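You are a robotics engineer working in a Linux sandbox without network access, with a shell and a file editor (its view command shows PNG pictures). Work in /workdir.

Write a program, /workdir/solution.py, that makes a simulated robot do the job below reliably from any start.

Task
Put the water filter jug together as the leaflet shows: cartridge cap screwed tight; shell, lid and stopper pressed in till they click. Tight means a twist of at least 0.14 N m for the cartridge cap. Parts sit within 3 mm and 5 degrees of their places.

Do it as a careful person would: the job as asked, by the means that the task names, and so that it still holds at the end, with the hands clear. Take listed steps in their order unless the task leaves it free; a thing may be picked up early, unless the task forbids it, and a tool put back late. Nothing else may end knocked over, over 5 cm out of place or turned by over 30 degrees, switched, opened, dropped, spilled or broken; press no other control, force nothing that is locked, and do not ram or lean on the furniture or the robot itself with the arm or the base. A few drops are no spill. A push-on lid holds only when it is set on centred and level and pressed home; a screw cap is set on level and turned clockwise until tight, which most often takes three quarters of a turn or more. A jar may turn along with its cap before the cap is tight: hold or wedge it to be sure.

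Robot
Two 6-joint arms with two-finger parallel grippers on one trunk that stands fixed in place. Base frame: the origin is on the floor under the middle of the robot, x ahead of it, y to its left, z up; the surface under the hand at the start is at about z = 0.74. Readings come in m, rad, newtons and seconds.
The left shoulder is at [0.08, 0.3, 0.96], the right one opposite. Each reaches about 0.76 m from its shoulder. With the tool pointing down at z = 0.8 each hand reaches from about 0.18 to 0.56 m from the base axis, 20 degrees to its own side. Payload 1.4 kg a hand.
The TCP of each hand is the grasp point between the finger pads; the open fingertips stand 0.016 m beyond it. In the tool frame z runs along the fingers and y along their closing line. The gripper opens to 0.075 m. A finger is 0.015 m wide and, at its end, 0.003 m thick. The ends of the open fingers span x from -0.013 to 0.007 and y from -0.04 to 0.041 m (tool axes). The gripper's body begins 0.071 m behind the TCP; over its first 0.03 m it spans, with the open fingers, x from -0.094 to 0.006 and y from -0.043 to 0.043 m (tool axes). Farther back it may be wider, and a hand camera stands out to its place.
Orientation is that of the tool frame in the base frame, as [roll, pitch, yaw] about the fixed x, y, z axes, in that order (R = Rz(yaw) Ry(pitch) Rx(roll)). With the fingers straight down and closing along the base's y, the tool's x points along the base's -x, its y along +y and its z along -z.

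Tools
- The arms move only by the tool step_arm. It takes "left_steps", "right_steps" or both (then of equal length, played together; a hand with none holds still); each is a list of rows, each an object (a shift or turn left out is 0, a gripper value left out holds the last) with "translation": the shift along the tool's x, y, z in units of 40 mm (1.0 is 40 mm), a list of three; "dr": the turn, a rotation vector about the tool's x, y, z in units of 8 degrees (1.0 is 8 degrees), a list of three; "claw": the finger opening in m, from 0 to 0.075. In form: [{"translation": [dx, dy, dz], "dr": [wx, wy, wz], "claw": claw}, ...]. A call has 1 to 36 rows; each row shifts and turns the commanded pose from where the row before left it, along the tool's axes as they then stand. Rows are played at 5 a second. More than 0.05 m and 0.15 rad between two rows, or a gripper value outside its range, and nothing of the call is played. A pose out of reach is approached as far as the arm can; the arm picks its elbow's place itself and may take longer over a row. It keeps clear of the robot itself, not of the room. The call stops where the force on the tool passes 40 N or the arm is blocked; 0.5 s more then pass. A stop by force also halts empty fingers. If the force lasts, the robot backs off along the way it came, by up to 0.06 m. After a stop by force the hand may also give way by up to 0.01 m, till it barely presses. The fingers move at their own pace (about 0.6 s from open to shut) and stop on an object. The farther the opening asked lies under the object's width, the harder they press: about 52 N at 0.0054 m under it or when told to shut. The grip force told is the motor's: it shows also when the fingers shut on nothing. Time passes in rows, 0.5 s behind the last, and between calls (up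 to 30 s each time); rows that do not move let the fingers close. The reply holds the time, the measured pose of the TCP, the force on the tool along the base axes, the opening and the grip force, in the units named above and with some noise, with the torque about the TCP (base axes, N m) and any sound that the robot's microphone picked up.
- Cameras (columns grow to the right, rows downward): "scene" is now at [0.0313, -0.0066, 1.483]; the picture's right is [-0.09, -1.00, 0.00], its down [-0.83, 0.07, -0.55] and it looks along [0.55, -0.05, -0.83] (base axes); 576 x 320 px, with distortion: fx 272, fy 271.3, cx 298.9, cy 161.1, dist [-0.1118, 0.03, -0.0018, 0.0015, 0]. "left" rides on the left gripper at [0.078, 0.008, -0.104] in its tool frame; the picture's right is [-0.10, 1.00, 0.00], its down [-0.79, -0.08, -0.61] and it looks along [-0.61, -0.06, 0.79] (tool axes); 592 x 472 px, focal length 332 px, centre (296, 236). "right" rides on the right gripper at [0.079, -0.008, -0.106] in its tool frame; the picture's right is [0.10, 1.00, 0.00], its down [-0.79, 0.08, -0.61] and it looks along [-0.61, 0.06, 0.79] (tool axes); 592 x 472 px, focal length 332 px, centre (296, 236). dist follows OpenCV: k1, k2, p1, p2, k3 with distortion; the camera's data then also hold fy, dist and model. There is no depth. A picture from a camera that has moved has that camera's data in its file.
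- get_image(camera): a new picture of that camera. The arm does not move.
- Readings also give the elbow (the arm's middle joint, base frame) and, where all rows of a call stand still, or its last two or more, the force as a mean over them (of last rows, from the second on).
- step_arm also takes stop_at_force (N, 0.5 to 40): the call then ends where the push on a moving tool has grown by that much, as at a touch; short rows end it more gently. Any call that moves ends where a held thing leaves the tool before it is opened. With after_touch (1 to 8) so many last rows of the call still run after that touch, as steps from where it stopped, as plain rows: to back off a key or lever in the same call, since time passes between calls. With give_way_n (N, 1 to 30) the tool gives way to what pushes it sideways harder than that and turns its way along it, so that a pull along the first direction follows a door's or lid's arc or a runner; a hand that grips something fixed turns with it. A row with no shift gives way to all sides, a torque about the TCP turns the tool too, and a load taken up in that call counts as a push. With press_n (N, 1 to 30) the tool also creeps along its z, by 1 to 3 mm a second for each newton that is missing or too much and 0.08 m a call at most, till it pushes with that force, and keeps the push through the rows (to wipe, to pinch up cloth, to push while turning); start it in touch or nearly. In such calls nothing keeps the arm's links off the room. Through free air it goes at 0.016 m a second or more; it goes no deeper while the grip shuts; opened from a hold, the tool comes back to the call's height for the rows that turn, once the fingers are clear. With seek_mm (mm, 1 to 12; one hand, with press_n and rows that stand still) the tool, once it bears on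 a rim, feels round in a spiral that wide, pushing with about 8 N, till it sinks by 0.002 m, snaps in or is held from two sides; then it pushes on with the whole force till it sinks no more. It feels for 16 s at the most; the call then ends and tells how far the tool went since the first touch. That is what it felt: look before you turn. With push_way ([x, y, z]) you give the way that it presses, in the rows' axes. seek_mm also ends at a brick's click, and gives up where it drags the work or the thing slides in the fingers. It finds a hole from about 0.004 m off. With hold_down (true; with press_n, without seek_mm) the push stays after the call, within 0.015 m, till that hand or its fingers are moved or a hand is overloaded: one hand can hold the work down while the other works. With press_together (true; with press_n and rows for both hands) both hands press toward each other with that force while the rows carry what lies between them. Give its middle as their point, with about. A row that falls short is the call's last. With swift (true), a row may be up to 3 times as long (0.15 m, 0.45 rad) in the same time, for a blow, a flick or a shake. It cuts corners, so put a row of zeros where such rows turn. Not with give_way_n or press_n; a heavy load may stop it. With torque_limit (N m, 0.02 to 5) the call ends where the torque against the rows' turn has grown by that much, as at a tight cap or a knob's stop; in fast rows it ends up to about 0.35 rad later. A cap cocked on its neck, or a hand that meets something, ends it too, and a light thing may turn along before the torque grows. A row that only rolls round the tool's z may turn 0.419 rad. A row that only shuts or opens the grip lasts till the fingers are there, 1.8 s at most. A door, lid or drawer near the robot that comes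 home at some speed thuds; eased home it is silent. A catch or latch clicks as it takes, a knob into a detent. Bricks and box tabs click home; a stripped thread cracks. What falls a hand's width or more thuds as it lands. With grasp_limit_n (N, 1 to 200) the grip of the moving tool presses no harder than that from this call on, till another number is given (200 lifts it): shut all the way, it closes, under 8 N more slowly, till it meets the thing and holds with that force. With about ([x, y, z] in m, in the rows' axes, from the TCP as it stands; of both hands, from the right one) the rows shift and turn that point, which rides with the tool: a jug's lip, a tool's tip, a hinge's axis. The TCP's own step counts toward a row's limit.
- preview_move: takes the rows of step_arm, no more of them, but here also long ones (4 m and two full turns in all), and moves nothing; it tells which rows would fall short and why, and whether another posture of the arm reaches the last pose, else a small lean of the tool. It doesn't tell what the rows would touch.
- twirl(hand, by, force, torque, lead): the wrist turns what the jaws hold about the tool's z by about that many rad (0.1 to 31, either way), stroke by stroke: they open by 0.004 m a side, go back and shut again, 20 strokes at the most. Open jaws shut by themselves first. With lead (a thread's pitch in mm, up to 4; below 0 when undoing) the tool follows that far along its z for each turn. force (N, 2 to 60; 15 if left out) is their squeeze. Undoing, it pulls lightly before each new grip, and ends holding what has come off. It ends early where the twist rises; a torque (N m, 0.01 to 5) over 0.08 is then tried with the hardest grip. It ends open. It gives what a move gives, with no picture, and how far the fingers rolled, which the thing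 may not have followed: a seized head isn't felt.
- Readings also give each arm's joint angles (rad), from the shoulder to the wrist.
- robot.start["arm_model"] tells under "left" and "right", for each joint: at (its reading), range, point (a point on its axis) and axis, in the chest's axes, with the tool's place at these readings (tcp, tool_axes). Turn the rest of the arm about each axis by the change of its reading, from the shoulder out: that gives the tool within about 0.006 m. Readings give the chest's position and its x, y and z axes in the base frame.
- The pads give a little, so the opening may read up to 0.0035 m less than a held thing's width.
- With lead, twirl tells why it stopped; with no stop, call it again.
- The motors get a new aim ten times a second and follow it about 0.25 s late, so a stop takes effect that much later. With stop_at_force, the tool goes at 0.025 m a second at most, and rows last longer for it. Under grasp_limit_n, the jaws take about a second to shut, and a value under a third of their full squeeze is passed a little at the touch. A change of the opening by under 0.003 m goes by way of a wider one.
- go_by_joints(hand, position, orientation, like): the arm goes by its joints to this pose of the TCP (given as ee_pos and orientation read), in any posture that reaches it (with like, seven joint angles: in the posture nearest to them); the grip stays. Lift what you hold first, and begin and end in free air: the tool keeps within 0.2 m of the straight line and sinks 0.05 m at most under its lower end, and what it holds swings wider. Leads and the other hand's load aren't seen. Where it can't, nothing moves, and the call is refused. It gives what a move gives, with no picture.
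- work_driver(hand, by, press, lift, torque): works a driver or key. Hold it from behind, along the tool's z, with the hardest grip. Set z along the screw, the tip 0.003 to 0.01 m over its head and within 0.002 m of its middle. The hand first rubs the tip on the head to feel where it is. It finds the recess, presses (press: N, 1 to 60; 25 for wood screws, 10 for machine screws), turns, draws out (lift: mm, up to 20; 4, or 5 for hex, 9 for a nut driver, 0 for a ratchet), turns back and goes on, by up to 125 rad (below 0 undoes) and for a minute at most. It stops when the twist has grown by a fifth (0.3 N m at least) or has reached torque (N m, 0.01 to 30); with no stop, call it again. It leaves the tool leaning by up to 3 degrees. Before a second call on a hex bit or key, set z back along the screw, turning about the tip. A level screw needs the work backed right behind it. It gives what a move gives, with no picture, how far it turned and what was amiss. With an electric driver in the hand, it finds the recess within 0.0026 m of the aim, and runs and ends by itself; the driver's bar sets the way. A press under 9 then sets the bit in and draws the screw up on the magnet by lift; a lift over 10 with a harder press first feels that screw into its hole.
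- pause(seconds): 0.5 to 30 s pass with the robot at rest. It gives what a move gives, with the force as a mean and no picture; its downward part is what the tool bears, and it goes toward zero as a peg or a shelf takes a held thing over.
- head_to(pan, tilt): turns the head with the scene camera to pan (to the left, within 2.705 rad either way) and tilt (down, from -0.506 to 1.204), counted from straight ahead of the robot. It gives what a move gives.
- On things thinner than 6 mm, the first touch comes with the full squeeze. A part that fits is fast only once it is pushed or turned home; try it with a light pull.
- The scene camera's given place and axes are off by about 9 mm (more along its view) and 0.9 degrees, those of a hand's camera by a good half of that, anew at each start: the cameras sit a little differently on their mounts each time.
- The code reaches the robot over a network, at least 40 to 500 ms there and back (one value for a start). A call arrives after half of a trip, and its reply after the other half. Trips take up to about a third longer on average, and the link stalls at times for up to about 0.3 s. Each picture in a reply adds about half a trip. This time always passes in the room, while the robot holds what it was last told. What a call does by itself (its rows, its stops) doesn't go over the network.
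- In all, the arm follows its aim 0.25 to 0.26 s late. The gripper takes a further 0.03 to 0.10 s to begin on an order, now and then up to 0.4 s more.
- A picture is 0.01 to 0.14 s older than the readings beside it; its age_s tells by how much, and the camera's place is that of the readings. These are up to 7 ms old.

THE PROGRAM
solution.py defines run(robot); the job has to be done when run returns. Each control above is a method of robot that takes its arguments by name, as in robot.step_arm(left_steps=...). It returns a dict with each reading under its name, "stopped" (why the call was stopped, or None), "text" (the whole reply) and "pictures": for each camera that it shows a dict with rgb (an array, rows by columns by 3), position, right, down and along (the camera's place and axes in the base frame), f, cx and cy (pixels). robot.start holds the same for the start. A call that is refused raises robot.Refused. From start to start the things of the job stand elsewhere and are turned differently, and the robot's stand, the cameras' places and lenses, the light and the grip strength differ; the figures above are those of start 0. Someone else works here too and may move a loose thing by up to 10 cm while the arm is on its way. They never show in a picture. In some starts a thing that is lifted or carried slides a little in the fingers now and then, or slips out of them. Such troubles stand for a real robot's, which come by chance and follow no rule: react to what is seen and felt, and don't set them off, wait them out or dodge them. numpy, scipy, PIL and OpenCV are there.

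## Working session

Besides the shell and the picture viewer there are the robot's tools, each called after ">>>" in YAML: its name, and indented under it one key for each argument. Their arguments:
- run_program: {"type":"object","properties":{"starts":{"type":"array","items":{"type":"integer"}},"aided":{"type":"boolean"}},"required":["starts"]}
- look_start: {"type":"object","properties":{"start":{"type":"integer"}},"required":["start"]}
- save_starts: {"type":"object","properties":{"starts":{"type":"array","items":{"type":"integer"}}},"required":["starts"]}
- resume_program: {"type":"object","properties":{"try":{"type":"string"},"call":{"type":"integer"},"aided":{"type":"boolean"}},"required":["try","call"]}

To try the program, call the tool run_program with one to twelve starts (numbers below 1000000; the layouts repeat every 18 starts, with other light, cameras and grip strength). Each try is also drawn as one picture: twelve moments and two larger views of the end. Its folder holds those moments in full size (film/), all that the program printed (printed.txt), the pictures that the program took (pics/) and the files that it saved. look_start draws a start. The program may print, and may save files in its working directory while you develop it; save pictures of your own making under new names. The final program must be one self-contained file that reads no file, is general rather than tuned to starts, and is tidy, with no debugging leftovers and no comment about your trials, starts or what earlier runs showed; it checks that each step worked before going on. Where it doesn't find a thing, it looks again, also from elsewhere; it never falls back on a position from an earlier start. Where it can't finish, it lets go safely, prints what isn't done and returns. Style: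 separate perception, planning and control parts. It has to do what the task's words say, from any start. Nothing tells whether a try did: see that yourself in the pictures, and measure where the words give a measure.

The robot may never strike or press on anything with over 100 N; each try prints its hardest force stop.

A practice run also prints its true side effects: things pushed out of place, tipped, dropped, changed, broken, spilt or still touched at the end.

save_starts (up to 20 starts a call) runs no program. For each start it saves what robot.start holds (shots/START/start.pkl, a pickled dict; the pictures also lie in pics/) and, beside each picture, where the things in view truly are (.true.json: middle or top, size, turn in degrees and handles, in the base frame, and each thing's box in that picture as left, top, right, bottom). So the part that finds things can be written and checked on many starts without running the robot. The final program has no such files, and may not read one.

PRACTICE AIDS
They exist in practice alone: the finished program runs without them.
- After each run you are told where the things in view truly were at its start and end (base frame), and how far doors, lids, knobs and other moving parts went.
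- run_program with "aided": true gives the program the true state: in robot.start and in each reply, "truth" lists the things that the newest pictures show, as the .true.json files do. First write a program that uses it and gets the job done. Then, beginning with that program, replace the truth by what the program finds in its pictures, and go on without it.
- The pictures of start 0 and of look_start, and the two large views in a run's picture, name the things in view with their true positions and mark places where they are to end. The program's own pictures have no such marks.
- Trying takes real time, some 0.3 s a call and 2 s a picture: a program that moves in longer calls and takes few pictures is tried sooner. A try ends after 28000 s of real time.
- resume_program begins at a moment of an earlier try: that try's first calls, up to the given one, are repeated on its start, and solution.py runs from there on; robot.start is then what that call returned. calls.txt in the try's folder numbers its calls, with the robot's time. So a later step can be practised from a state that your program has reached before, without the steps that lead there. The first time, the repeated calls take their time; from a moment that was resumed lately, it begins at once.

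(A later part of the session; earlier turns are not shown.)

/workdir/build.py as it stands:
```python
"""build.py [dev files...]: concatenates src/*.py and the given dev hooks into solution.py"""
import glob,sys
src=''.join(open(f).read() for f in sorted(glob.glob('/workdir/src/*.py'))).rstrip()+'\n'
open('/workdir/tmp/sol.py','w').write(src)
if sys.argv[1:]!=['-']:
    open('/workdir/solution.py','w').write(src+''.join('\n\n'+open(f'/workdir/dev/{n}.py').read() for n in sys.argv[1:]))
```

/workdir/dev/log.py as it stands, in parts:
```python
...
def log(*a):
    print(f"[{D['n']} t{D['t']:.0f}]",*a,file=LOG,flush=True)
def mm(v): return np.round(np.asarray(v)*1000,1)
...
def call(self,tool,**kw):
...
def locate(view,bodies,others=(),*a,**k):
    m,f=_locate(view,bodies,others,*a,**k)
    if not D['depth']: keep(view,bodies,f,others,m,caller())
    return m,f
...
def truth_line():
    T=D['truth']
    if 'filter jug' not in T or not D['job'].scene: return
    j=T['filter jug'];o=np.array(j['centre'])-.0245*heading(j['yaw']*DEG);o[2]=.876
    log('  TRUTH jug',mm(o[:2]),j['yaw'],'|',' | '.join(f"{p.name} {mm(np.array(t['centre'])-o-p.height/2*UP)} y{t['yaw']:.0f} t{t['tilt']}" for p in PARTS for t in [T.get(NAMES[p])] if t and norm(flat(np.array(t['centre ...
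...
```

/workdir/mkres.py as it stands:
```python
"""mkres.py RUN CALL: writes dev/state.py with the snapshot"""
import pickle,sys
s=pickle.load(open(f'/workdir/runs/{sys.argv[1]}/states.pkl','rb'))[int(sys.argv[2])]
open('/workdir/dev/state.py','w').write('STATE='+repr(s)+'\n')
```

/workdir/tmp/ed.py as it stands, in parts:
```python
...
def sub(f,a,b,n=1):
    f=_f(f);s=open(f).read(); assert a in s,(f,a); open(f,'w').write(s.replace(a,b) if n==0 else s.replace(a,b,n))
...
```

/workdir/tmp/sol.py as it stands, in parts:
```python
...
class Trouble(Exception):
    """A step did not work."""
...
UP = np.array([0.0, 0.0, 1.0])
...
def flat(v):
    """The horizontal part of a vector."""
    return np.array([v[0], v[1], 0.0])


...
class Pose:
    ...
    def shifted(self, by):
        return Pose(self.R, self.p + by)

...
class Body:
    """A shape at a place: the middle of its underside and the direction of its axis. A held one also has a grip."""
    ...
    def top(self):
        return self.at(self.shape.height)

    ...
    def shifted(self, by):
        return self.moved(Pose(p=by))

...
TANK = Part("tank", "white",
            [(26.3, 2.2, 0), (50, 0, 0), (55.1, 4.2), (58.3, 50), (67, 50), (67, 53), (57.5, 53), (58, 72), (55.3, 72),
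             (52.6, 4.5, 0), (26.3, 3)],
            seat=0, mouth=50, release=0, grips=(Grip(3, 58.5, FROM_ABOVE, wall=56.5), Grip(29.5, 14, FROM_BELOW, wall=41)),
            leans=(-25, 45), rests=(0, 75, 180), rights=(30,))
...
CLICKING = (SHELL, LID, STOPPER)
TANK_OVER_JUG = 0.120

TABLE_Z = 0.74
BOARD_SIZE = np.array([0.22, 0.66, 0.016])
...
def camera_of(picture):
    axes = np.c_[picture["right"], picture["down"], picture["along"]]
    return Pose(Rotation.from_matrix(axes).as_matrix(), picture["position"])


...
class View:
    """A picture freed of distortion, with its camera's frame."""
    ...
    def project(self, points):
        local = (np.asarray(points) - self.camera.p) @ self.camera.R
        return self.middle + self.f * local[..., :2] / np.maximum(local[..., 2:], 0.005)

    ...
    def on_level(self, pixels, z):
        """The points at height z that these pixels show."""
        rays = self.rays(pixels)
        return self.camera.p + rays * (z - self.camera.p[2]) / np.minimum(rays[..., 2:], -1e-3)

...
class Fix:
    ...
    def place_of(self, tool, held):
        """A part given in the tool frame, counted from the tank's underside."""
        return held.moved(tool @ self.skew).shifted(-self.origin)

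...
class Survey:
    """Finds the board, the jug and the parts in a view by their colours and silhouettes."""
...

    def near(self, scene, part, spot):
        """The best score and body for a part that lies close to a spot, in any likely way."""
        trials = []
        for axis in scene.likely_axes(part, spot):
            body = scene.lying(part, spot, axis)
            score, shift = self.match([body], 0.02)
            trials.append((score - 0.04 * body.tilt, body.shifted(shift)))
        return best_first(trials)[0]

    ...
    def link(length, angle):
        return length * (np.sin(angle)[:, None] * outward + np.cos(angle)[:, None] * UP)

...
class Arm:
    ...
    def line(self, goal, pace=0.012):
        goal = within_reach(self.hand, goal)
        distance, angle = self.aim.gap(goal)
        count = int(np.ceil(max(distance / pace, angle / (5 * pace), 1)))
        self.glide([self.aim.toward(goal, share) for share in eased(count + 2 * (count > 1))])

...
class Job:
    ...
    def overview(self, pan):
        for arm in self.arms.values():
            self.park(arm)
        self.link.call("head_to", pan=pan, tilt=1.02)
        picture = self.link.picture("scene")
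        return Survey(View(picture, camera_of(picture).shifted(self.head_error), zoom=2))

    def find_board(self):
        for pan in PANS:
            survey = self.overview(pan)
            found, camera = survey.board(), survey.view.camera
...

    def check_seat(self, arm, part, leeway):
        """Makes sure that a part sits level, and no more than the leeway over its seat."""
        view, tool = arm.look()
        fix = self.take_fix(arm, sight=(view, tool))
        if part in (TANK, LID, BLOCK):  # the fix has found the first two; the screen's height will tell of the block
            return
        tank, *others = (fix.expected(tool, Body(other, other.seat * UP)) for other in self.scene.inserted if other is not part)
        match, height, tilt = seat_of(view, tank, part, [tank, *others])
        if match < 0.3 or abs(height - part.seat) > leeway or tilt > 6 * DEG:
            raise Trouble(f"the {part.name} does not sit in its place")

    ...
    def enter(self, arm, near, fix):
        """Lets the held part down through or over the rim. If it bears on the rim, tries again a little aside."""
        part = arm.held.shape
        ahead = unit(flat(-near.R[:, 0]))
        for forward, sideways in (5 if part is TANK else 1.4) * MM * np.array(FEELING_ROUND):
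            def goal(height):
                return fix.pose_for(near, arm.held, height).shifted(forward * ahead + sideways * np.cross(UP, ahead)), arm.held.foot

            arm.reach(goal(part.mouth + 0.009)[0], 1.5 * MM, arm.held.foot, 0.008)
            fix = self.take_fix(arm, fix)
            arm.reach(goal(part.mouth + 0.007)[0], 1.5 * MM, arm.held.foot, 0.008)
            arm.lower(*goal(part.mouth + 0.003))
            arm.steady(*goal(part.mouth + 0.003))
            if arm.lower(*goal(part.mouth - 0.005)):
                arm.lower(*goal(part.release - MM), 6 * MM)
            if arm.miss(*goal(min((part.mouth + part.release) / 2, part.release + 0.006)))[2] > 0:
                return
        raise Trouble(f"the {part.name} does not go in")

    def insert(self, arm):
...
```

```bash
cd /workdir; cat src/40_kinematics.py src/50_planning.py
```

```text
# ======================================================================================
# Planning: the arm's kinematics
# ======================================================================================

SIDES = {"left": 1, "right": -1}
POINTING_DOWN = np.diag([-1.0, 1.0, -1.0])
UPPER_ARM, FOREARM, FOREARM_BEND = 0.264, np.hypot(0.245, 0.06), np.arctan2(0.06, 0.245)
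WRIST_LINK, WRIST_IN_TOOL = 0.074, np.array([-0.044, 0, -0.1663])
# Joints: base turn, shoulder, elbow, wrist pitch, wrist sway, wrist roll.
JOINT_LOW = np.array([-1.9, -1.2, FOREARM_BEND + 0.25, -1.536, -1.536, -2.059])
JOINT_HIGH = np.array([1.9, 2.059, 2.9, 1.536, 1.536, 2.059])
JOINT_STIFFNESS = np.array([80.0, 80, 80, 10, 10, 10])


def arm_base(hand):
    return np.array([0.06, 0.3 * SIDES[hand], 0.96])


def tool_axes(yaw, lean):
    """The fingers point down, leaning toward the direction yaw; the camera is on the other side."""
    return rot_z(yaw) @ rot_y(-lean) @ POINTING_DOWN


def solve_joints(hand, R, p):
    """Joint angles for tool poses (n, 3, 3), (n, 3), and how far each posture is from the nearest limit."""
    wrist = p + R @ WRIST_IN_TOOL - arm_base(hand)
    base = np.arctan2(wrist[:, 1], wrist[:, 0])
    M = Rotation.from_rotvec(-base[:, None] * UP).as_matrix() @ R @ POINTING_DOWN
    pitch = np.arctan2(M[:, 0, 2], M[:, 2, 2])
    out = np.hypot(wrist[:, 0], wrist[:, 1]) - 0.02 + WRIST_LINK * np.sin(pitch)
    up = wrist[:, 2] + WRIST_LINK * np.cos(pitch)
    bend = np.arccos(np.clip((out ** 2 + up ** 2 - UPPER_ARM ** 2 - FOREARM ** 2) / (2 * UPPER_ARM * FOREARM), -1, 1))
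    shoulder = np.arctan2(out, up) - np.arctan2(FOREARM * np.sin(bend), UPPER_ARM + FOREARM * np.cos(bend))
    elbow = bend + FOREARM_BEND
    joints = np.c_[base, shoulder, elbow, np.pi + pitch - shoulder - elbow,
                   -np.arcsin(M[:, 1, 2].clip(-1, 1)), np.arctan2(M[:, 1, 0], M[:, 1, 1])]
    unstretched = (UPPER_ARM + FOREARM - 0.004 - np.hypot(out, up)) / 0.15
    return joints, np.c_[joints - JOINT_LOW, JOINT_HIGH - joints, unstretched].min(1)


def joints_at(hand, pose):
    return solve_joints(hand, pose.R[None], pose.p[None])[0][0]


def slack_at(hand, pose):
    return float(solve_joints(hand, pose.R[None], pose.p[None])[1][0])


def within_reach(hand, pose, point=np.zeros(3)):
    """The pose, made to lean a little about a point of the tool where the joints require it."""
    sideways = np.cross(unit(flat(pose.p - arm_base(hand))), UP)
    poses = (pose.turned(rot(nod * DEG * sideways), pose.apply(point)) for nod in (0, 1.5, -1.5, 3, -3, 4.5, 6))
    return next((other for other in poses if slack_at(hand, other) > 0), pose)


def place_links(hand, joints):
    """For postures (n, 6): the tool's axes and place, and five places along the forearm and two on the wrist's motor."""
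    base, shoulder, elbow, wrist, sway, roll = joints.T
    outward = np.c_[np.cos(base), np.sin(base), 0 * base]

    def link(length, angle):
        return length * (np.sin(angle)[:, None] * outward + np.cos(angle)[:, None] * UP)

    at_elbow = arm_base(hand) + 0.02 * outward + link(UPPER_ARM, shoulder)
    at_forearm = at_elbow + link(FOREARM, shoulder + elbow - FOREARM_BEND)
    pitch = shoulder + elbow + wrist
    turn = Rotation.from_euler("ZYX", np.c_[base, pitch - np.pi, sway]) * Rotation.from_rotvec(roll[:, None] * UP)
    R = turn.as_matrix() @ POINTING_DOWN
    at_wrist = at_forearm + link(WRIST_LINK, pitch)
    places = [*np.linspace(at_elbow, at_forearm, 5), *(at_wrist + link(length, pitch - np.pi / 2) for length in (0.055, 0.082))]
    return R, at_wrist - R @ WRIST_IN_TOOL, np.stack(places, axis=1)


def poses_at(hand, joints):
    return [Pose(R, p) for R, p in zip(*place_links(hand, np.atleast_2d(joints))[:2])]


def pushing_aim(hand, pose, force, point):
    """What to command so that the soft joints, held at a pose, push with a force at a point, without torque."""
    joints = joints_at(hand, pose)
    local = pose.inverse().apply(point)
    here, *nudged = (p.apply(local) for p in poses_at(hand, joints + 1e-5 * np.eye(7, 6, -1)))
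    torques = (np.array(nudged) - here) @ force / 1e-5
    return poses_at(hand, joints + torques / JOINT_STIFFNESS)[0]


# ======================================================================================
# Planning: grasps, regrasps and paths
# ======================================================================================

PINCH = MM * np.array([-2.0, 0, 8])  # the point between the pads that a part's axis passes through
TIP_CORNERS = MM * np.array([(5.0, 0, 16.5), (-9, 0, 14)])
HEADINGS = np.arange(0, 360, 10) * DEG
REGRASP_COST = 3.0
BLIND_ROOM = 0.025  # the clearance wanted where no picture guides the hand
CRAMPED = 20.0  # the cost of a pose that leaves no room for corrections
CAMERA_IN_TOOL = np.array([0.079, 0, -0.106])


def hand_balls(opening):
    """Balls that cover a hand, in tool axes: x, y, z, radius, and the room wanted around each."""
    half = opening / 2 / MM
    balls = [(x, side * (half + y), z, radius, room) for side in (1, -1) for x, y, z, radius, room in (
        (3, 1.5, 14.5, 2, 4), (-7, 1.5, 12, 2, 4), (2, 3, 0, 3.5, 6), (-16, 3, 0, 3.5, 6), (0, 5, -15, 5.5, 10),
        (-27, 5, -15, 5.5, 10), (-3, 9, -33, 9, 15), (-38, 9, -33, 9, 15), (-7, 13, -57, 13, 20), (-35, 13, -57, 13, 20),
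        (-62, 13, -59, 13, 20))]
    balls += [(x, y, -82, 16, 22) for x in (-80, -44, -9) for y in (-32, 0, 32)]
    balls += [(-44, 0, -120, 34, 25), (-44, 0, -170, 38, 30), (20, 0, -120, 10, 25), (55, 0, -120, 10, 25), (87, 0, -117, 22, 25)]
    return MM * np.array(balls, float)


def load_balls(held):
    """Balls that cover a part in the hand."""
    radius = min(held.shape.height / 2, 0.02)
    e1, e2 = across(held.axis)
    return np.array([(*(held.at(h) + (held.shape.radius - radius) * (np.cos(a) * e1 + np.sin(a) * e2)), 1.15 * radius, 0.02)
                     for h in (radius, held.shape.height - radius) for a in np.arange(8) * np.pi / 4])


def grasp(part, grip, lean, side=1):
    """The part as it lies in the tool frame when the fingers hold it, leaning from its axis."""
    if grip.lengthwise:
        return Body(part, PINCH - [0, grip.height, 0], [0, 1, 0], grip)
    axis = -np.array([np.sin(lean), 0, np.cos(lean)])
    height = grip.height + (0 if grip.any_side else max((PINCH - TIP_CORNERS) @ axis, key=lambda depth: depth * np.cos(lean)))
    return Body(part, PINCH - height * axis + [0, side * grip.wall, 0], axis, grip)


def grasps_of(part):
    return [(hand, grasp(part, grip, lean, side)) for hand in SIDES for grip in part.grips
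            for side in ((1, -1) if grip.wall else (1,)) for lean in grip.leans]


def touch(part, lean):
    """The part as it lies in the tool frame when the fingertips rest on its top."""
    axis = -np.array([np.sin(lean), 0, np.cos(lean)])
    return Body(part, TIP_CORNERS[0] - part.height * axis, axis)


def lean_of(held):
    return float(np.arctan2(-held.axis[0], -held.axis[2]))


def as_planned(held):
    """A held part without the millimetres by which the fingers have missed their grip."""
    return grasp(held.shape, held.grip, lean_of(held), np.sign(held.foot[1]))


def carrying(pose, held, body):
    """The tool pose nearest to a given one at which a held part coincides with a body."""
    R = swing(pose.R @ held.axis, body.axis) @ pose.R
    return Pose(R, body.foot - R @ held.foot)


def all_round(held, body):
    """The tool poses, all round a body's axis, at which a held part coincides with it."""
    R = Rotation.from_rotvec(HEADINGS[:, None] * body.axis).as_matrix() @ swing(held.axis, body.axis)
    return R, body.foot - R @ held.foot


def backing(R):
    """The way along which a hand comes to a part on the table and leaves it."""
    return unit(UP - R[..., 2])


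def headroom(part):
    """The way from where a part is let go in the jug up to where it is clear of everything there."""
    return (max(TANK.height * (part is not TANK), part.mouth) + 0.022 - part.release) * UP


def least_awkward(options):
    cost, *choice = min(options, key=lambda option: option[0], default=[np.inf])
    if not np.isfinite(cost):
        raise Trouble("neither hand can get there")
    return choice


def opening_at(held, body):
    """How wide the fingers open to take a body: less where it lies in the jug."""
    return min(MAX_OPENING, held.grip.width + 0.012) if on_jug(body) else held.grip.opening


class Planner:
    def __init__(self, scene):
        self.scene = scene
        self.failed = []  # hands and poses with which taking a part did not work

    def room(self, hand, joints, opening, held=None, ignore=(), beside=None, blind=False):
        """For each posture: the least clearance of the arm, as a share of the clearance wanted."""
        centres, radius, wanted = self.arm_balls(hand, joints, opening, held)
        distance = self.scene.distance(centres.reshape(-1, 3), ignore).reshape(centres.shape[:2])
        if beside is not None:
            for centre, size in zip(*beside):
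                distance = np.minimum(distance, np.linalg.norm(centres - centre, axis=2) - size)
        return ((distance - radius) / (BLIND_ROOM if blind else wanted)).min(1)

    @staticmethod
    def arm_balls(hand, joints, opening, held=None):
        R, p, places = place_links(hand, joints)
        balls = hand_balls(opening) if held is None else np.vstack([hand_balls(opening), load_balls(held)])
        centres = np.concatenate([p[:, None] + balls[:, :3] @ R.transpose(0, 2, 1), places], axis=1)
        return centres, np.r_[balls[:, 3], [0.048] * 5, [0.036] * 2], np.r_[balls[:, 4], [0.03] * 7]

    def cost(self, hand, R, p, opening, shifts, ignore, blind=False):
        """How awkward tool poses are: infinite if they can't be taken, or not with their shifts."""
        joints, slack = solve_joints(hand, R, p)
        cost = np.full(len(p), np.inf)
        good = np.flatnonzero(slack > 0.03)
        if not len(good):
            return cost
        R, p, slack = R[good], p[good], slack[good]
        room = self.room(hand, joints[good], opening, ignore=ignore, blind=blind)
        sideways = unit(np.cross(UP, p - arm_base(hand)))
        for shift in shifts:
            shifted, more = solve_joints(hand, R, p + np.broadcast_to(shift, (len(cost), 3))[good])
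            slack = np.minimum(slack, more)
            room = np.minimum(room, self.room(hand, shifted, opening, ignore=ignore))
        possible = (slack > 0) & (room > 0)
        for nod in (4 * DEG, -4 * DEG):
            slack = np.minimum(slack, solve_joints(hand, Rotation.from_rotvec(nod * sideways).as_matrix() @ R, p)[1])
        strain = 2 * np.exp(-slack / 0.12) + 6 * np.exp(-2.2 * room.clip(0)) + 0.12 * (joints[good, 4:] ** 2).sum(1)
        cost[good] = np.where(possible, strain + CRAMPED * ((slack < 0.01) | (room < 0.15)), np.inf)
        return cost

    @staticmethod
    def cheapest(cost, R, p):
        best = int(np.argmin(cost))
        return float(cost[best]), Pose(R[best], p[best])

    def on_table(self, hand, held, body):
        """The best pose in which to take a body from the table, or leave it there, with a grasp."""
        alike = [body, turned_over(body)] if body.shape is BLOCK else [body]
        R, p = (np.concatenate(column) for column in zip(*(all_round(as_planned(held), other) for other in alike)))
        cost = self.cost(hand, R, p, opening_at(held, body), [0.045 * backing(R), 0.04 * UP], [body.shape])
        for other, pose in self.failed:
            same = (np.linalg.norm(p - pose.p, axis=1) < 0.04) & ((R * pose.R).sum((1, 2)) > 1 + 2 * np.cos(17 * DEG))
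            cost += 4 * same * (other == hand)
        return self.cheapest(cost + 1.5 * R[:, 2, 1] ** 2, R, p)

    def round_jug(self, hand, held, opening):
        """The cost of each pose, all round, in which a hand holds a part at its place in the jug, and those poses."""
        part = held.shape
        R, p = all_round(as_planned(held), self.scene.seated(part, part.release))
        lean, allowed = abs(lean_of(held) - part.leans.mean()), np.ptp(part.leans) / 2
        excess = 1.5 * min(lean / allowed, 2) ** 3 + CRAMPED * (lean > allowed + 5 * DEG)
        return self.cost(hand, R, p, opening, [headroom(part)], [part, JUG]) + excess, R, p

    def at_jug(self, hand, held):
        """The best pose in which to let a part go at its place in the jug."""
        if held.grip is not held.shape.grips[0]:
            return np.inf, None
        return self.cheapest(*self.round_jug(hand, held, held.grip.width))

    @staticmethod
    def coming_in(hand, held, pose):
        """How a pose over the jug is displaced at each stage of the way there. The tank would hide the jug
        from the hand's camera, so it comes in from aside and from behind."""
        if held.shape is not TANK:
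            return [Pose()]
        aside = 0.14 * np.sign(held.foot[1]) / norm(flat(pose.p - arm_base(hand)))
        shifts = np.outer((0.06, 0.04, 0.02, 0), unit(flat(pose.R[:, 0])))
        back = next((shift for shift in shifts if slack_at(hand, pose.shifted(shift)) > 0.05), shifts[-1])
        return [Pose(p=share * back).turned(rot_z(share * aside), arm_base(hand)) for share in (1, 0.6, 0)]

    def turning(self, part):
        """How best to turn a fitted part clockwise: the hand, the grasp, the first pose and the angle of a stroke."""
        options = []
        for hand in SIDES:
            for held in (grasp(part, part.grips[0], lean) for lean in np.arange(0, 41, 5) * DEG):
                cost, R, p = self.round_jug(hand, held, held.grip.width + 0.012)
                for steps in (2, 4, 6, 8):
                    worst = np.max([np.roll(cost, k) for k in range(steps + 2)], axis=0)
                    total, pose = self.cheapest(worst + 12 / steps, R, p)
                    options.append((total, hand, held, pose, steps * HEADINGS[1]))
        return least_awkward(options)

    def pressing(self, part, force):
        """How best to push on a fitted part: the hand, the part as it then lies under the fingers, and the pose."""
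        options, body = [], self.scene.seated(part)
        for hand in SIDES:
            for lean in np.arange(10, 46, 5) * DEG:
                R, p = all_round(touch(part, lean), body)
                cost, pose = self.cheapest(self.cost(hand, R, p, part.press, [0.06 * UP], [part, JUG]), R, p)
                if np.isfinite(cost):
                    slack = slack_at(hand, pushing_aim(hand, pose, -force * UP, body.top))
                    options.append((cost + 3 * np.exp(-slack / 0.15) + 2 * lean, hand, touch(part, lean), pose))
        return least_awkward(options)

    def laying_aside(self, hand, held):
        """Where to set a held part down: upright if that can be done, or else in any way."""
        for tilt in (*held.shape.rests, *np.arange(20, 180, 20) * DEG):
            options = [(self.on_table(hand, held, place)[0], place) for place in self.resting_places(held.shape, tilt)]
            if any(np.isfinite(cost) for cost, _ in options):
                break
        return least_awkward(options)[0]

    def resting_places(self, part, tilt):
        """Free places on the board and the table where a part could be set down at a tilt."""
        bodies = []
        for spot in self.scene.free_spots(part, 0.05 if tilt == 0 else 0.08):
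            for azimuth in np.arange(0, 360, 30) * DEG if 0 < tilt < 3 else [0]:
                bodies.append(self.scene.lying(part, spot, tilted(tilt, azimuth)))
        return bodies

    def picking(self, body):
        """How best to take a part from the table: the hand, the grasp and the pose. If it can't go straight into
        the jug with ease, also places where it may be set down for a new grasp, each with the cost of going on."""
        part, grasps = body.shape, grasps_of(body.shape)
        outlay, poses = zip(*(self.on_table(hand, held, body) for hand, held in grasps))
        onward = np.array([self.at_jug(hand, held)[0] for hand, held in grasps])
        places, leaving, taking, upright, from_there = [], [], [], [], []
        for effort, tilt in enumerate(sorted([*part.rests, *part.rights]), 1):
            if (outlay + onward).min() < min(effort * (REGRASP_COST + 2), CRAMPED):
                break
            for place in self.resting_places(part, tilt):
                costs = np.array([self.on_table(hand, held, place)[0] for hand, held in grasps])
                places.append(place)
                leaving.append(costs)
                if tilt == 0:
                    upright.append((place.centre, costs))
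                elif tilt in part.rights:
                    costs = min(upright, key=lambda spot: norm(spot[0] - place.centre))[1] + 1 + 3 * tilt
                taking.append(costs)
            for _ in range(4 if places else 0):
                from_there = REGRASP_COST + (taking + onward).min(1)
                onward = np.minimum(onward, (leaving + from_there[:, None]).min(0))
        (hand, held), pose = least_awkward(list(zip(outlay + onward, grasps, poses)))
        return hand, held, pose, list(zip(from_there, places))

    def next_stop(self, hand, held, stops):
        """Where a held part is best set down for a new grasp; None if it is to go straight into the jug."""
        return least_awkward([(self.at_jug(hand, held)[0], None)]
                             + [(self.on_table(hand, held, place)[0] + cost, place) for cost, place in stops])[0]

    def viewpoint(self, body, hands=SIDES, avoid=(), lean=0.0, distance=0.19, facings=()):
        """A hand and a pose from which its camera sees a body well, from another side than the poses to avoid
        and, if bearings to face are given, along one of these."""
        options, target = [], body.centre
        for hand in hands:
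            yaws, leans, farther = (a.ravel() for a in np.meshgrid(
                bearing(target - arm_base(hand)) + np.arange(-90, 91, 10) * DEG, np.arange(-10, 41, 10) * DEG, (0, 0.04, 0.09)))
            R = np.array([tool_axes(a, b) for a, b in zip(yaws, leans)])
            camera = target - R @ unit([-0.45, 0, 0.9]) * (distance + body.shape.height / 2 + farther)[:, None]
            p = camera - R @ CAMERA_IN_TOOL
            cost = 2 * self.cost(hand, R, p, MAX_OPENING, [], [], blind=True) + 5 * (leans - lean) ** 2 + 12 * farther
            line = target + np.linspace(0.1, 0.9, 9)[:, None, None] * (camera - target)
            gap = self.scene.distance(line.reshape(-1, 3), [body.shape], ground=False).reshape(9, -1).min(0)
            cost += 2 * np.exp(-gap.clip(-0.01) / 0.012)
            cost += np.min([25 * np.abs(wrap(yaws - facing)) for facing in facings] or [0], axis=0)
            for pose in avoid:
                cost += 4 * np.exp(-np.linalg.norm(camera - pose.apply(CAMERA_IN_TOOL), axis=1) / 0.06)
            least, pose = self.cheapest(cost, R, p)
            options.append((least, hand, pose))
        return least_awkward(options)

    def path(self, hand, start, goal, opening, held, beside):
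        """Postures through which an arm gets from one pose to another, clear of everything; None if there are none."""
        ends = np.array([joints_at(hand, start), joints_at(hand, goal)])
        ignore = [held.shape] if held else []
        room_at_ends = self.room(hand, ends, opening, held, ignore, beside, blind=True)

        def shortfall(route):
            joints = np.vstack([np.linspace(a, b, 2 + int(np.abs(b - a).max() / 0.035)) for a, b in zip(route, route[1:])])
            away = np.abs(joints[:, None] - ends).max(2)
            wanted = np.minimum(1.2, (room_at_ends - 0.15 + 2.5 * away).min(1))
            room = self.room(hand, joints, opening, held, ignore, beside, blind=True)
            return (wanted - room).max()

        def raised(pose, z, pull):
            outward = flat(pose.p - arm_base(hand))
            p = pose.p - unit(outward) * min(pull, max(0.0, norm(outward) - 0.25)) + max(0.0, z - pose.p[2]) * UP
            trials = [Pose(rot(np.cross(unit(outward), UP) * nod) @ pose.R, p) for nod in np.arange(0, 70, 5) * DEG]
            return next((joints_at(hand, t) for t in trials if slack_at(hand, t) > 0.08), joints_at(hand, pose))

        levels = [(z, pull) for z in (0.86, 0.93, 1.0, 1.06, 1.12) for pull in (0, 0.1, 0.3)]
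        firsts = [ends[0]] + [raised(start, *level) for level in levels]
        lasts = [ends[1]] + [raised(goal, *level) for level in levels]
        routes = [np.array([ends[0], a, b, ends[1]]) for a in np.unique(firsts, axis=0) for b in np.unique(lasts, axis=0)]
        routes.sort(key=lambda route: np.linalg.norm(np.diff(route, axis=0), axis=1).sum())
        best, least = None, 0.6
        for route in routes:
            lack = shortfall(route)
            if lack <= 0:
                return route
            if lack < least:
                best, least = route, lack
        return best
```

```bash
cd /workdir; cat src/60_control.py; cat tmp/d24.py; cat tmp/ed.py; cat dev/log.py; cat dev/exp1.py
```

```text
# ======================================================================================
# Control: one arm
# ======================================================================================

TWIST_STEP = 5 * DEG
USUAL_SAG = 3.5 * MM


class Link:
    """The robot, its latest readings, and how many clicks are still to be heard: a joint that pops open adds one."""

    def __init__(self, robot):
        self.robot, self.readings, self.clicks_due = robot, dict(robot.start), 0

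    def call(self, tool, **arguments):
        try:
            reply = getattr(self.robot, tool)(**arguments)
        except self.robot.Refused as refusal:
            raise Trouble(f"the robot refused a move: {refusal}")
        self.readings.update(reply)
        heard = " ".join(line for line in reply["text"].splitlines() if line.startswith("heard"))
        self.clicks_due = max(0, self.clicks_due + heard.count("pop") - heard.count("snap") - heard.count("click"))
        return reply

    def picture(self, camera):
        return self.call("get_image", camera=camera)["pictures"][camera]


def eased(count):
    """Shares of a way for so many rows, slow at both ends."""
    speed = np.minimum(np.minimum(np.arange(count), np.arange(count)[::-1]) + 1, 3)
    return np.cumsum(speed) / speed.sum()


class Arm:
    def __init__(self, link, hand):
        self.link, self.hand = link, hand
        self.aim = self.pose  # the commanded pose, which the soft joints trail
        self.held = None  # the part in the fingers, in the tool frame
        self.stated_mount = self.mount = None

    @property
    def pose(self):
        readings = self.link.readings
        return Pose(Rotation.from_euler("xyz", readings[f"{self.hand}_orientation"]).as_matrix(), readings[f"{self.hand}_ee_pos"])

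    @property
    def sag(self):
        return max(0.0, self.aim.p[2] - self.pose.p[2])

    @property
    def opening(self):
        return float(self.link.readings[f"{self.hand}_grip_width"])

    @property
    def force(self):
        return np.array(self.link.readings[f"{self.hand}_ft_force"], float)

    @property
    def torque(self):
        return np.array(self.link.readings[f"{self.hand}_wrist_torque"], float)

    def play(self, poses, claw=None, **options):
        """Commands poses row by row. Gives why the robot stopped, or None."""
        now, commanded, *slacks = (slack_at(self.hand, pose) for pose in (self.pose, self.aim, *poses))
        if min(slacks) < min(0.0, now, commanded) - 0.02:
            raise Trouble("the pose is out of reach")
        poses = [a.toward(b, (i + 1) / count) for a, b in zip([self.aim, *poses], poses)
                 for count in [1 + int(max(np.divide(a.gap(b), (0.045, 0.14))))] for i in range(count)]
        for first in range(0, len(poses), 36):
            rows = []
            for pose in poses[first:first + 36]:
                step = self.aim.inverse() @ pose
                rows.append({"translation": (step.p / 0.04).tolist(), "dr": (rotvec(step.R) / (8 * DEG)).tolist()})
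                self.aim = pose
            if claw is not None:
                rows[0]["claw"] = float(np.clip(claw, 0, MAX_OPENING))
            stopped = self.link.call("step_arm", **{f"{self.hand}_steps": rows}, **options)["stopped"]
            if stopped:
                self.aim = self.pose
                return stopped
        return None

    def glide(self, poses, claw=None):
        """Commands poses on a way that should be free."""
        stopped = self.play(poses, claw)
        if stopped:
            raise Trouble(f"the arm was stopped ({stopped})")

    def line(self, goal, pace=0.012):
        goal = within_reach(self.hand, goal)
        distance, angle = self.aim.gap(goal)
        count = int(np.ceil(max(distance / pace, angle / (5 * pace), 1)))
        self.glide([self.aim.toward(goal, share) for share in eased(count + 2 * (count > 1))])

    def back_off(self, shift):
        """Takes the hand away by a shift. It stops short where the joints require it."""
        goals = (within_reach(self.hand, self.aim.shifted(share * shift)) for share in (1, 0.7, 0.4))
        self.line(next((goal for goal in goals if slack_at(self.hand, goal) > 0), self.aim))

    def follow(self, route, claw=None):
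        """Goes through postures, and checks the commanded pose against the readings at the end."""
        joints = np.vstack([np.linspace(a, b, 25) for a, b in zip(route, route[1:])])
        poses = poses_at(self.hand, joints)
        pace = (0.025, 0.1) if self.held else (0.036, 0.125)
        length = np.cumsum([0] + [max(np.divide(a.gap(b), pace)) + 1e-9 for a, b in zip(poses, poses[1:])])
        marks = eased(int(length[-1]) + 3) * length[-1]
        self.glide(poses_at(self.hand, np.array([np.interp(marks, length, column) for column in joints.T]).T), claw)
        if self.aim.gap(self.pose)[0] > 0.025:
            raise Trouble("something holds the hand back")
        self.aim = self.aim.toward(self.pose, 0.25)

    def settle(self, goal, tolerance=0.8 * MM, point=np.zeros(3), tries=6):
        """Nudges the command until a point of the tool is, by the readings, where the goal has it."""
        for attempt in range(tries):
            miss, turn = goal.apply(point) - self.pose.apply(point), rotvec(goal.R @ self.pose.R.T)
            crooked = attempt < 2 and norm(turn) > 0.8 * DEG
            if norm(miss * [1, 1, 0.5]) < tolerance and not crooked:
                return
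            strained = norm(self.aim.p - self.pose.p - USUAL_SAG * UP) > 0.011
            if norm(miss - max(0.0, miss[2]) / 2 * UP) > (0.006 if strained else 0.015):
                raise Trouble("something holds the hand back")
            if strained:
                return
            aim = self.aim.turned(rot(0.7 * turn * crooked), self.aim.apply(point))
            self.glide([aim.shifted(0.7 * miss)] * 2)

    def reach(self, goal, tolerance=0.8 * MM, point=np.zeros(3), pace=0.012):
        goal = within_reach(self.hand, goal, point)
        self.line(goal.shifted(self.sag / 2 * UP), pace)
        self.settle(goal, tolerance, point)

    def miss(self, goal, point):
        return goal.apply(point) - self.pose.apply(point)

    def steady(self, goal, point, tolerance=0.4 * MM, tries=5):
        """Brings a point of the tool plumb over where the goal has it."""
        for _ in range(tries):
            miss = flat(self.miss(goal, point))
            if norm(miss) < tolerance:
                return
            self.glide([self.aim.shifted(0.7 * miss)])

    def lower(self, goal, point, step=2.5 * MM):
        """Lets a point of the tool down to where the goal has it, keeping it plumb. Gives whether it got there."""
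        lags = []
        while (miss := self.miss(goal, point))[2] < -0.7 * MM:
            lags.append(self.pose.p[2] - self.aim.p[2])
            if lags[-1] > np.clip(lags[0], 0, 0.003) + 0.006:
                return False
            self.glide([self.aim.shifted(0.6 * flat(miss) + max(miss[2], -step) * UP)])
        return True

    def joggle(self, point):
        """Lifts what the fingers hold a little, and sets it back: a catch that has sprung takes only from farther out."""
        home = self.pose
        self.reach(home.shifted(4.5 * MM * UP), point=point)
        self.lower(home, point)

    def bear_down(self, point, most):
        """Pushes down at a point of the tool, harder and harder, till something clicks."""
        pose = self.pose
        for force in range(4, most + 1, 2):
            if not self.link.clicks_due or self.play([pushing_aim(self.hand, pose, -force * UP, pose.apply(point))]):
                break
        self.line(pose, 0.02)

    def twist(self, point, angle, push, limit):
        """Turns clockwise about the upright through a point of the tool, pushing down.
        Gives whether the turn ended early because the torque had grown by the limit."""
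        start = self.pose
        pivot = start.apply(point)
        first, *aims = (pushing_aim(self.hand, start.turned(rot_z(-turn), pivot), -push * UP, pivot)
                        for turn in np.linspace(0, angle, 1 + round(angle / TWIST_STEP)))
        self.line(first, 0.02)
        return bool(self.play(aims, torque_limit=limit))

    def grip(self, opening):
        """Sets the fingers and waits till they stand."""
        for _ in range(4):
            before = self.opening
            self.play([self.aim] * 2, opening)
            if abs(self.opening - opening) < MM or abs(self.opening - before) < 0.3 * MM:
                return

    def has(self, grip):
        """Whether the shut fingers stand as far apart as they should in a grip."""
        return max(grip.width - 0.006, 0.0004) < self.opening < grip.width + (0.011 if grip.wall else 0.005)

    def calibrate(self):
        shots = []
        for opening in (0.035, MAX_OPENING):
            self.grip(opening)
            shots.append((self.link.picture(self.hand), self.opening))
        self.stated_mount = self.pose.inverse() @ camera_of(shots[-1][0])
        match, self.mount = calibrate_mount(shots, self.stated_mount)
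        return match

    def look(self):
        """A view from the hand's camera, and the tool's pose that goes with it."""
        picture = self.link.picture(self.hand)
        tool = camera_of(picture) @ self.stated_mount.inverse()
        view = View(picture, tool @ self.mount)
        view.cover_gripper(tool, self.opening)
        return view, tool


from off import *
ims=[]
for run,src in (('023_start121','022_start121'),('024_start118','022_start118'),('025_start107','020_start107'),('026_start89','019_start89')):
    S=pickle.load(open(f'/workdir/runs/{src}/states.pkl','rb'));st=S[sorted(S)[1]]
    scene=Scene(Pose(*st['board']),np.array(st['eye']));scene.jug=Jug(*st['jug'])
    p=picture(sorted(glob.glob(f'/workdir/runs/{run}/pics/*scene.png'))[-1]);T=json.load(open(f'/workdir/runs/{run}/t.json'))
    sv=Survey(View(p,camera_of(p).shifted(st['head']),zoom=2));v=sv.view
    found,jug=sv.jug(scene)
    for f in (locate,locate_thoroughly):
        m,(tank,)=f(v,[Body(TANK,jug.top)],(),0.02)
        foot=v.on_level(v.project(tank.foot),jug.top[2]-0.005);tank2=tank.shifted(foot-tank.foot)
        j=T['filter jug'];o=np.array(j[0])-.0245*heading(j[1]*DEG)
        print(run,f'{found:.2f} {m:.2f}',mm(jug.foot-scene.jug.foot),'foot',mm(foot-jug.top),'centre',mm(tank2.centre-jug.centre),'true',mm(np.array(T['filter tank'][0])-o),f'tilt {tank.tilt/DEG:.1f}',T['filter tank'][2],np.round(tank.axis[:2]/DEG))
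    ims.append(tile(v,[tank,*jug.pieces()],[],run))
cv2.imwrite('v1.png',grid(ims,4))
import glob,os
def _f(f):
    if f.startswith('/'): return f
    return '/workdir/'+f if os.path.isfile('/workdir/'+f) else glob.glob(f'/workdir/src/*{f}*')[0]
def sub(f,a,b,n=1):
    f=_f(f);s=open(f).read(); assert a in s,(f,a); open(f,'w').write(s.replace(a,b) if n==0 else s.replace(a,b,n))
def between(f,a,b,new):
    """replaces from the start of a up to (not including) b; b=None: to the end"""
    f=_f(f);s=open(f).read();i=s.index(a);j=len(s) if b is None else s.index(b,i+1);open(f,'w').write(s[:i]+new+s[j:])
# ---- development logging (not part of the final program)
import time, pickle, traceback, functools, os
np.set_printoptions(precision=1,suppress=True,linewidth=200)
cv2.setNumThreads(1)
LOG=open('log.txt','w');CALLS=open('moves.txt','w');D={'n':0,'t':0,'tiles':[],'depth':0,'fits':[],'job':None,'pic':0,'truth':{}}
def log(*a):
    print(f"[{D['n']} t{D['t']:.0f}]",*a,file=LOG,flush=True)
def mm(v): return np.round(np.asarray(v)*1000,1)
def show(b): return f"{b.shape.name} c{mm(b.centre)} ax{np.round(b.axis[:2]/DEG,1)} tilt{b.tilt/DEG:.1f}"
_call=Link.call
def call(self,tool,**kw):
    r=_call(self,tool,**kw);D['n']+=1;D['t']=r.get('time',D['t'])
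    if tool=='get_image':
        D['pic']=D['n']
        for t in r.get('truth',[]): D['truth'][t['name']]=t
    hand=next((h for h in SIDES if h+'_steps' in kw),None)
    if hand and D['job']:
        a=D['job'].arms[hand];D.setdefault('tz',[]).append(int(round(a.torque[2]*100)))
        print(D['n'],f"t{D['t']:.1f}",hand[0],len(kw[hand+'_steps']),'p',mm(a.pose.p),'lag',mm(a.aim.p-a.pose.p),np.round(rotvec(a.aim.R@a.pose.R.T)/DEG,1),'F',a.force,'T',np.round(a.torque*100).astype(int),f'w{a.opening*1000:.1f}','q',np.round(joints_at(hand,a.pose)/DEG,1),'dq',np.round((joints_at(hand,a.aim)-joints_at(hand,a.pose))*1000).astype(int),file=CALLS,flush=True)
    if r.get('stopped'): log('STOPPED',r['stopped'])
    for line in r['text'].split('\n'):
        if any(w in line.lower() for w in ('click','thud','crack','sound','heard','short')): log('TEXT',line[:300])
    return r
Link.call=call
def tile(view,bodies,others,label,size=300):
    pts,tan,con=outline(view,bodies,others)
    if len(pts)<3: pts=np.array([bodies[0].foot,bodies[0].top]);tan=np.ones((2,3));con=0*tan
    uv=view.project(pts);off,cl=view.edges(uv,view.normals(pts,tan),con,1.0)
    c=(uv.min(0)+uv.max(0))/2;z=size/((uv.max(0)-uv.min(0)).max()*1.15+30)
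    M=np.array([[-z,0,size/2+z*c[0]],[0,-z,size/2+z*c[1]]])
    im=cv2.warpAffine((255*(view.rgb[:,:,::-1]/255)**.8).astype(np.uint8),M,(size,size),flags=cv2.INTER_CUBIC)
    for p,o,k in zip(uv@M[:,:2].T+M[:,2],off,cl):
        cv2.circle(im,tuple(np.rint(p*16).astype(int)),12,(0,200,0) if k>.4 and abs(o)<1 else (0,0,255),-1,cv2.LINE_AA,4)
    cv2.putText(im,label,(2,14),0,.45,(0,0,0),3);cv2.putText(im,label,(2,14),0,.45,(0,255,255),1)
    return im
def keep(view,start,found,others,match,label):
    D['tiles'].append(tile(view,found,others,f"{D['pic']} {label} {match:.2f}"))
    pack=lambda bs:[(b.shape.name,b.foot,b.axis,getattr(b,'handle',None)) for b in bs if b.shape.name!='handle']
    D['fits'].append(dict(pic=D['pic'],label=label,match=match,camera=(view.camera.R,view.camera.p),free=np.packbits(view.free),start=pack(start),found=pack(found),others=pack(others)))
    log('   ',label,f'{match:.2f}',show(found[0]),'moved',mm(found[0].centre-start[0].centre))
def caller():
    import sys
    return sys._getframe(2).f_code.co_name
_locate,_recognise=locate,recognise
def locate(view,bodies,others=(),*a,**k):
    m,f=_locate(view,bodies,others,*a,**k)
    if not D['depth']: keep(view,bodies,f,others,m,caller())
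    return m,f
def recognise(view,scene,guess,*a,**k):
    D['depth']+=1
    try: m,b=_recognise(view,scene,guess,*a,**k)
    finally: D['depth']-=1
    if not D['depth'] and b: keep(view,[guess],[b],scene.bodies([guess.shape]),m,caller())
    return m,b
_lj=locate_jug
def locate_jug(view,jug,others,*a,**k):
    D['depth']+=1
    try: m,t=_lj(view,jug,others,*a,**k)
    finally: D['depth']-=1
    keep(view,jug.pieces(),Jug(t.at(-TANK_OVER_JUG),t.axis,jug.handle).pieces(),others,m,caller());return m,t
_roj=recognise_on_jug
def recognise_on_jug(view,scene,part):
    D['depth']+=1
    try: m,b=_roj(view,scene,part)
    finally: D['depth']-=1
    keep(view,[scene.seated(part)],[b or scene.seated(part)],scene.bodies([part]),m,'on_jug');truth_line();return m,b
def truth_line():
    T=D['truth']
    if 'filter jug' not in T or not D['job'].scene: return
    j=T['filter jug'];o=np.array(j['centre'])-.0245*heading(j['yaw']*DEG);o[2]=.876
    log('  TRUTH jug',mm(o[:2]),j['yaw'],'|',' | '.join(f"{p.name} {mm(np.array(t['centre'])-o-p.height/2*UP)} y{t['yaw']:.0f} t{t['tilt']}" for p in PARTS for t in [T.get(NAMES[p])] if t and norm(flat(np.array(t['centre'])-o))<.06))
def snapshot(job):
    B=lambda b:b and (b.shape.name,b.foot.tolist(),b.axis.tolist(),b.shape.grips.index(b.grip) if b.grip else 0)
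    Q=lambda p:(p.R.tolist(),p.p.tolist());S=job.scene
    if not S: return
    D.setdefault('states',{})[D['n']]=dict(arms={h:(Q(a.aim),B(a.held),Q(a.stated_mount),Q(a.mount)) for h,a in job.arms.items()},board=Q(S.board),eye=S.eye.tolist(),head=job.head_error.tolist(),done=[p.name for p in job.done],heard=job.link.clicks_due,jug=(S.jug.foot.tolist(),S.jug.axis.tolist(),S.jug.handle.tolist()),loose=[B(b) for b in S.loose.values()],inserted=[p.name for p in S.inserted],readings={k:np.asarray(v).tolist() for k,v in job.link.readings.items() if k.startswith(('left_','right_'))},n=D['n'])
def restore(job,st):
    SH={s.name:s for s in (JUG,*PARTS)};B=lambda b:b and Body(SH[b[0]],b[1],b[2],SH[b[0]].grips[b[3] if len(b)>3 else 0])
    for h,(aim,held,sm,m) in st['arms'].items():
        a=job.arms[h];a.aim,a.held,a.stated_mount,a.mount=Pose(*aim),B(held),Pose(*sm),Pose(*m)
    S=job.scene=Scene(Pose(*st['board']),np.array(st['eye']));job.head_error=np.array(st['head']);job.done=[SH[n] for n in st['done']];job.link.clicks_due=st['heard'] if isinstance(st['heard'],int) else 0;S.jug=Jug(*st['jug']);S.loose={SH[b[0]]:B(b) for b in st['loose']};S.inserted=[SH[n] for n in st['inserted']]
    job.planner=Planner(S);D['n']=st['n']
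def traced(cls,name):
    f=getattr(cls,name)
    @functools.wraps(f)
    def g(self,*a,**k):
        log(name,*[x.name if isinstance(x,Shape) else x.hand if isinstance(x,Arm) else show(x) if isinstance(x,Body) else f'{x:.4f}' if isinstance(x,float) else str(x) if isinstance(x,Exception) else '' for x in a])
        if name in ('fetch','insert','press','screw','centre_tank','fit','recover'): snapshot(self)
        try: return f(self,*a,**k)
        except Trouble as e:
            if not hasattr(e,'seen'): e.seen=1;log('TROUBLE in',name,':',e)
            raise
    setattr(cls,name,g)
for n,f in list(vars(Job).items()):
    if callable(f) and not isinstance(f,staticmethod) and n not in ('__init__','other','park','take_fix','check_held','run','overview','travel','let_go','hover','search','stroke','latch','persevere','withdraw'): traced(Job,n)
_lower=Arm.lower
def lower(self,goal,point,*a,**k):
    m0=self.miss(goal,point);r=_lower(self,goal,point,*a,**k);log('  lower',r,'miss',mm(m0),'->',mm(self.miss(goal,point)));return r
Arm.lower=lower
_twist=Arm.twist
def twist(self,*a,**k):
    p0=self.pose;r=_twist(self,*a,**k);D.setdefault('bits',[]).append(f"{p0.gap(self.pose)[1]/DEG:.0f}:{'STOP' if r else int(round(self.torque[2]*100))}");return r
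Arm.twist=twist
_stroke=Job.stroke
def stroke(self,*a,**k):
    D['bits']=[];r=_stroke(self,*a,**k);log('  twist',*D['bits']);return r
Job.stroke=stroke
_bear=Arm.bear_down
def bear_down(self,*a,**k):
    n0=D['n'];_bear(self,*a,**k);log('  bear_down steps',D['n']-n0-1,'due',self.link.clicks_due)
Arm.bear_down=bear_down
_seat,_toff=seat_of,tank_offset
def seat_of(view,tank,part,others):
    m,h,t=_seat(view,tank,part,others);b=Body(part,tank.at(h),tank.axis);keep(view,[b],[b],others,m,'seat');log(f'  SEAT {part.name} {m:.2f} h {h*1000:.1f} tilt {t/DEG:.1f}');return m,h,t
def tank_offset(view,stack,handle):
    D['depth']+=1;m,o=_toff(view,stack,handle);D['depth']-=1;j=Jug(stack[0].at(-TANK_OVER_JUG)-o,stack[0].axis,handle);keep(view,[j],[j],stack,m,'offset');log(f'  OFFSET {m:.2f}',mm(o),'sight',np.round(unit(stack[0].foot-view.camera.p),1));truth_line();return m,o
_upd,_sj=Survey.update,Survey.jug
def update(self,scene,parts):
    _upd(self,scene,parts);log('  SURVEY',*[f"{p.name.split()[-1]} {mm(scene.loose[p].centre[:2]).astype(int)}" if p in scene.loose else p.name+' --' for p in parts])
def sjug(self,scene):
    m,j=_sj(self,scene);log(f'  JUG {m:.2f}',mm(j.foot[:2]),f'{bearing(j.handle)/DEG:.0f}');return m,j
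Survey.update,Survey.jug=update,sjug
_fix=Job.take_fix
def take_fix(self,arm,*a,**k):
    fix=_fix(self,arm,*a,**k)
    txt=''
    if arm.held:
        p=fix.place_of(arm.pose,arm.held);txt=f'held foot {mm(p.foot)} tilt {p.tilt/DEG:.1f} | in hand {mm(arm.held.foot)} lean {lean_of(arm.held)/DEG:.1f} side {arm.held.axis[1]/DEG:.1f}'
    log('  FIX',mm(fix.origin),np.round(rotvec(fix.skew.R)[:2]/DEG,1),txt);truth_line()
    return fix
Job.take_fix=take_fix
def run(robot):
    t0,c0=time.time(),time.process_time()
    if 'STATE' in globals(): robot.start={**STATE['readings'],**robot.start}
    job=D['job']=Job(robot)
    try:
        if 'STATE' in globals(): restore(job,STATE);resumed(job)
        else: job.run()
    except Exception as e:
        log(traceback.format_exc());print('EXC',repr(e)[:200])
    T=D['tiles']
    for i in range(0,len(T),30):
        ims=T[i:i+30];ims=ims+[ims[0]*0]*(-len(ims)%6)
        cv2.imwrite(f'fits{i//30}.jpg',np.vstack([np.hstack(ims[j:j+6]) for j in range(0,len(ims),6)]))
    pickle.dump(D.get('states'),open('states.pkl','wb'))
    pickle.dump(D['fits'],open('fits.pkl','wb'))
    print(f"calls {D['n']} sim {D['t']:.0f} wall {time.time()-t0:.0f} cpu {time.process_time()-c0:.0f}")
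def resumed(job):
    job.latch(CAP);log('due',job.link.clicks_due)
```

```bash
cd /workdir/tmp; cat > e_head.py <<'EOF'
from ed import *
sub('35_','''    def near(self, scene, part, spot):''','''    def tank_on_rim(self, scene):
        """The match, and how far off the jug's axis the tank is while it bears on the jug's rim."""
        found, jug = self.jug(scene)
        match, (tank,) = locate(self.view, [Body(TANK, jug.top)], (), 0.02)
        return min(found, match), flat(self.view.on_level(self.view.project(tank.foot), jug.top[2] - TANK_BEVEL) - jug.top)

    def near(self, scene, part, spot):''')
sub('10_','TANK_OVER_JUG = 0.120\n','TANK_OVER_JUG = 0.120\nTANK_BEVEL = 0.005\n')
sub('70_','''        self.link.call("head_to", pan=pan, tilt=1.02)
        picture = self.link.picture("scene")
        return Survey(View(picture, camera_of(picture).shifted(self.head_error), zoom=2))
''','''        self.link.call("head_to", pan=pan, tilt=1.02)
        return self.glance()

    def glance(self):
        picture = self.link.picture("scene")
        return Survey(View(picture, camera_of(picture).shifted(self.head_error), zoom=2))
''')
sub('70_','''    def check_seat(self, arm, part, leeway):''','''    def correct_fix(self, arm, fix):
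        """The tank bears on the jug's rim, and hides that from the hand: sees from the head by how much it misses."""
        arm.line(arm.pose)
        match, offset = self.glance().tank_on_rim(self.scene)
        if match > 0.35:
            fix.origin += fix.place_of(arm.pose, arm.held).foot - 0.8 * offset - (TANK.mouth - TANK_BEVEL) * UP

    def check_seat(self, arm, part, leeway):''')
sub('70_','(5 if part is TANK else 1.4)','(-4 if part is TANK else 1.4)')
sub('70_','''                return
        raise Trouble(f"the {part.name} does not go in")''','''                return
            if part is TANK:
                self.correct_fix(arm, fix)
        raise Trouble(f"the {part.name} does not go in")''')
sub('dev/log.py',"'overview',","'overview','glance',")
sub('dev/log.py',"_fix=Job.take_fix","""_tor=Survey.tank_on_rim
def tor(self,scene):
    m,o=_tor(self,scene);log(f'  ONRIM {m:.2f}',mm(o));truth_line();return m,o
Survey.tank_on_rim=tor
_fix=Job.take_fix""")
EOF
python e_head.py; cd ..; python mkres.py 022_start121 34; cat > dev/exp1.py <<'EOF'
def resumed(job):
    job.insert(next(a for a in job.arms.values() if a.held))
EOF
python build.py truthscene log state exp1; ./lg 022_start121 30 40; ./lg 022_start118 25 45 insert; ./lg 020_start103 25 60 insert
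```

```text
[34 t62] check_held 0.72 tank c[545.4 179.8 813.5] ax[9.7 1.9] tilt9.9 moved [2.1 1.5 -5.1]
[34 t62] insert left
[36 t69] check_held 0.75 tank c[221.3 -109.8 972 ] ax[-0.2 -2.6] tilt2.6 moved [0.1 0.4 -0.6]
[36 t69] take_fix 0.64 jug c[382.1 -91.2 840.6] ax[0.1 4.8] tilt4.8 moved [-6.9 -24.4 -0.4]
[36 t69] FIX [382.5 -76.3 874.1] [-3.4 2.8] held foot [-161.4 -25.1 58.4] tilt 7.4 | in hand [32.9 -54.1 74 ] lean 30.3 side -1.6
[36 t69] TRUTH jug [392 -60.5] -90.0 | 
[38 t72] check_held 0.76 tank c[209.1 -119.2 978.9] ax[0.2 2.9] tilt3.0 moved [0.1 0 -0.2]
[38 t72] take_fix 0.66 jug c[379.7 -89.3 844.8] ax[0.9 3.8] tilt4.0 moved [-2.3 2 4.6]
[38 t72] FIX [382.6 -77.6 881 ] [-3.1 1.6] held foot [-173 -38.7 58.3] tilt 1.1 | in hand [32.9 -53.9 74.1] lean 30.3 side -1.7
[38 t72] TRUTH jug [392 -60.5] -90.0 | 
[40 t76] check_held 0.74 tank c[276.9 -111.8 989.8] ax[0.4 3.3] tilt3.3 moved [0 0.1 -0.1]
[40 t76] take_fix 0.64 jug c[391 -91.2 842.1] ax[-0.5 5.5] tilt5.5 moved [9.9 -1.1 -5.2]
[40 t76] FIX [389.3 -72.9 873.8] [-4 3.2] held foot [-113.7 -33.7 75.1] tilt 2.4 | in hand [33 -53.8 74.2] lean 30.3 side -1.8
[40 t76] TRUTH jug [392 -60.5] -90.0 | 
[35 t63] insert left
[34 t62] insert left
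```

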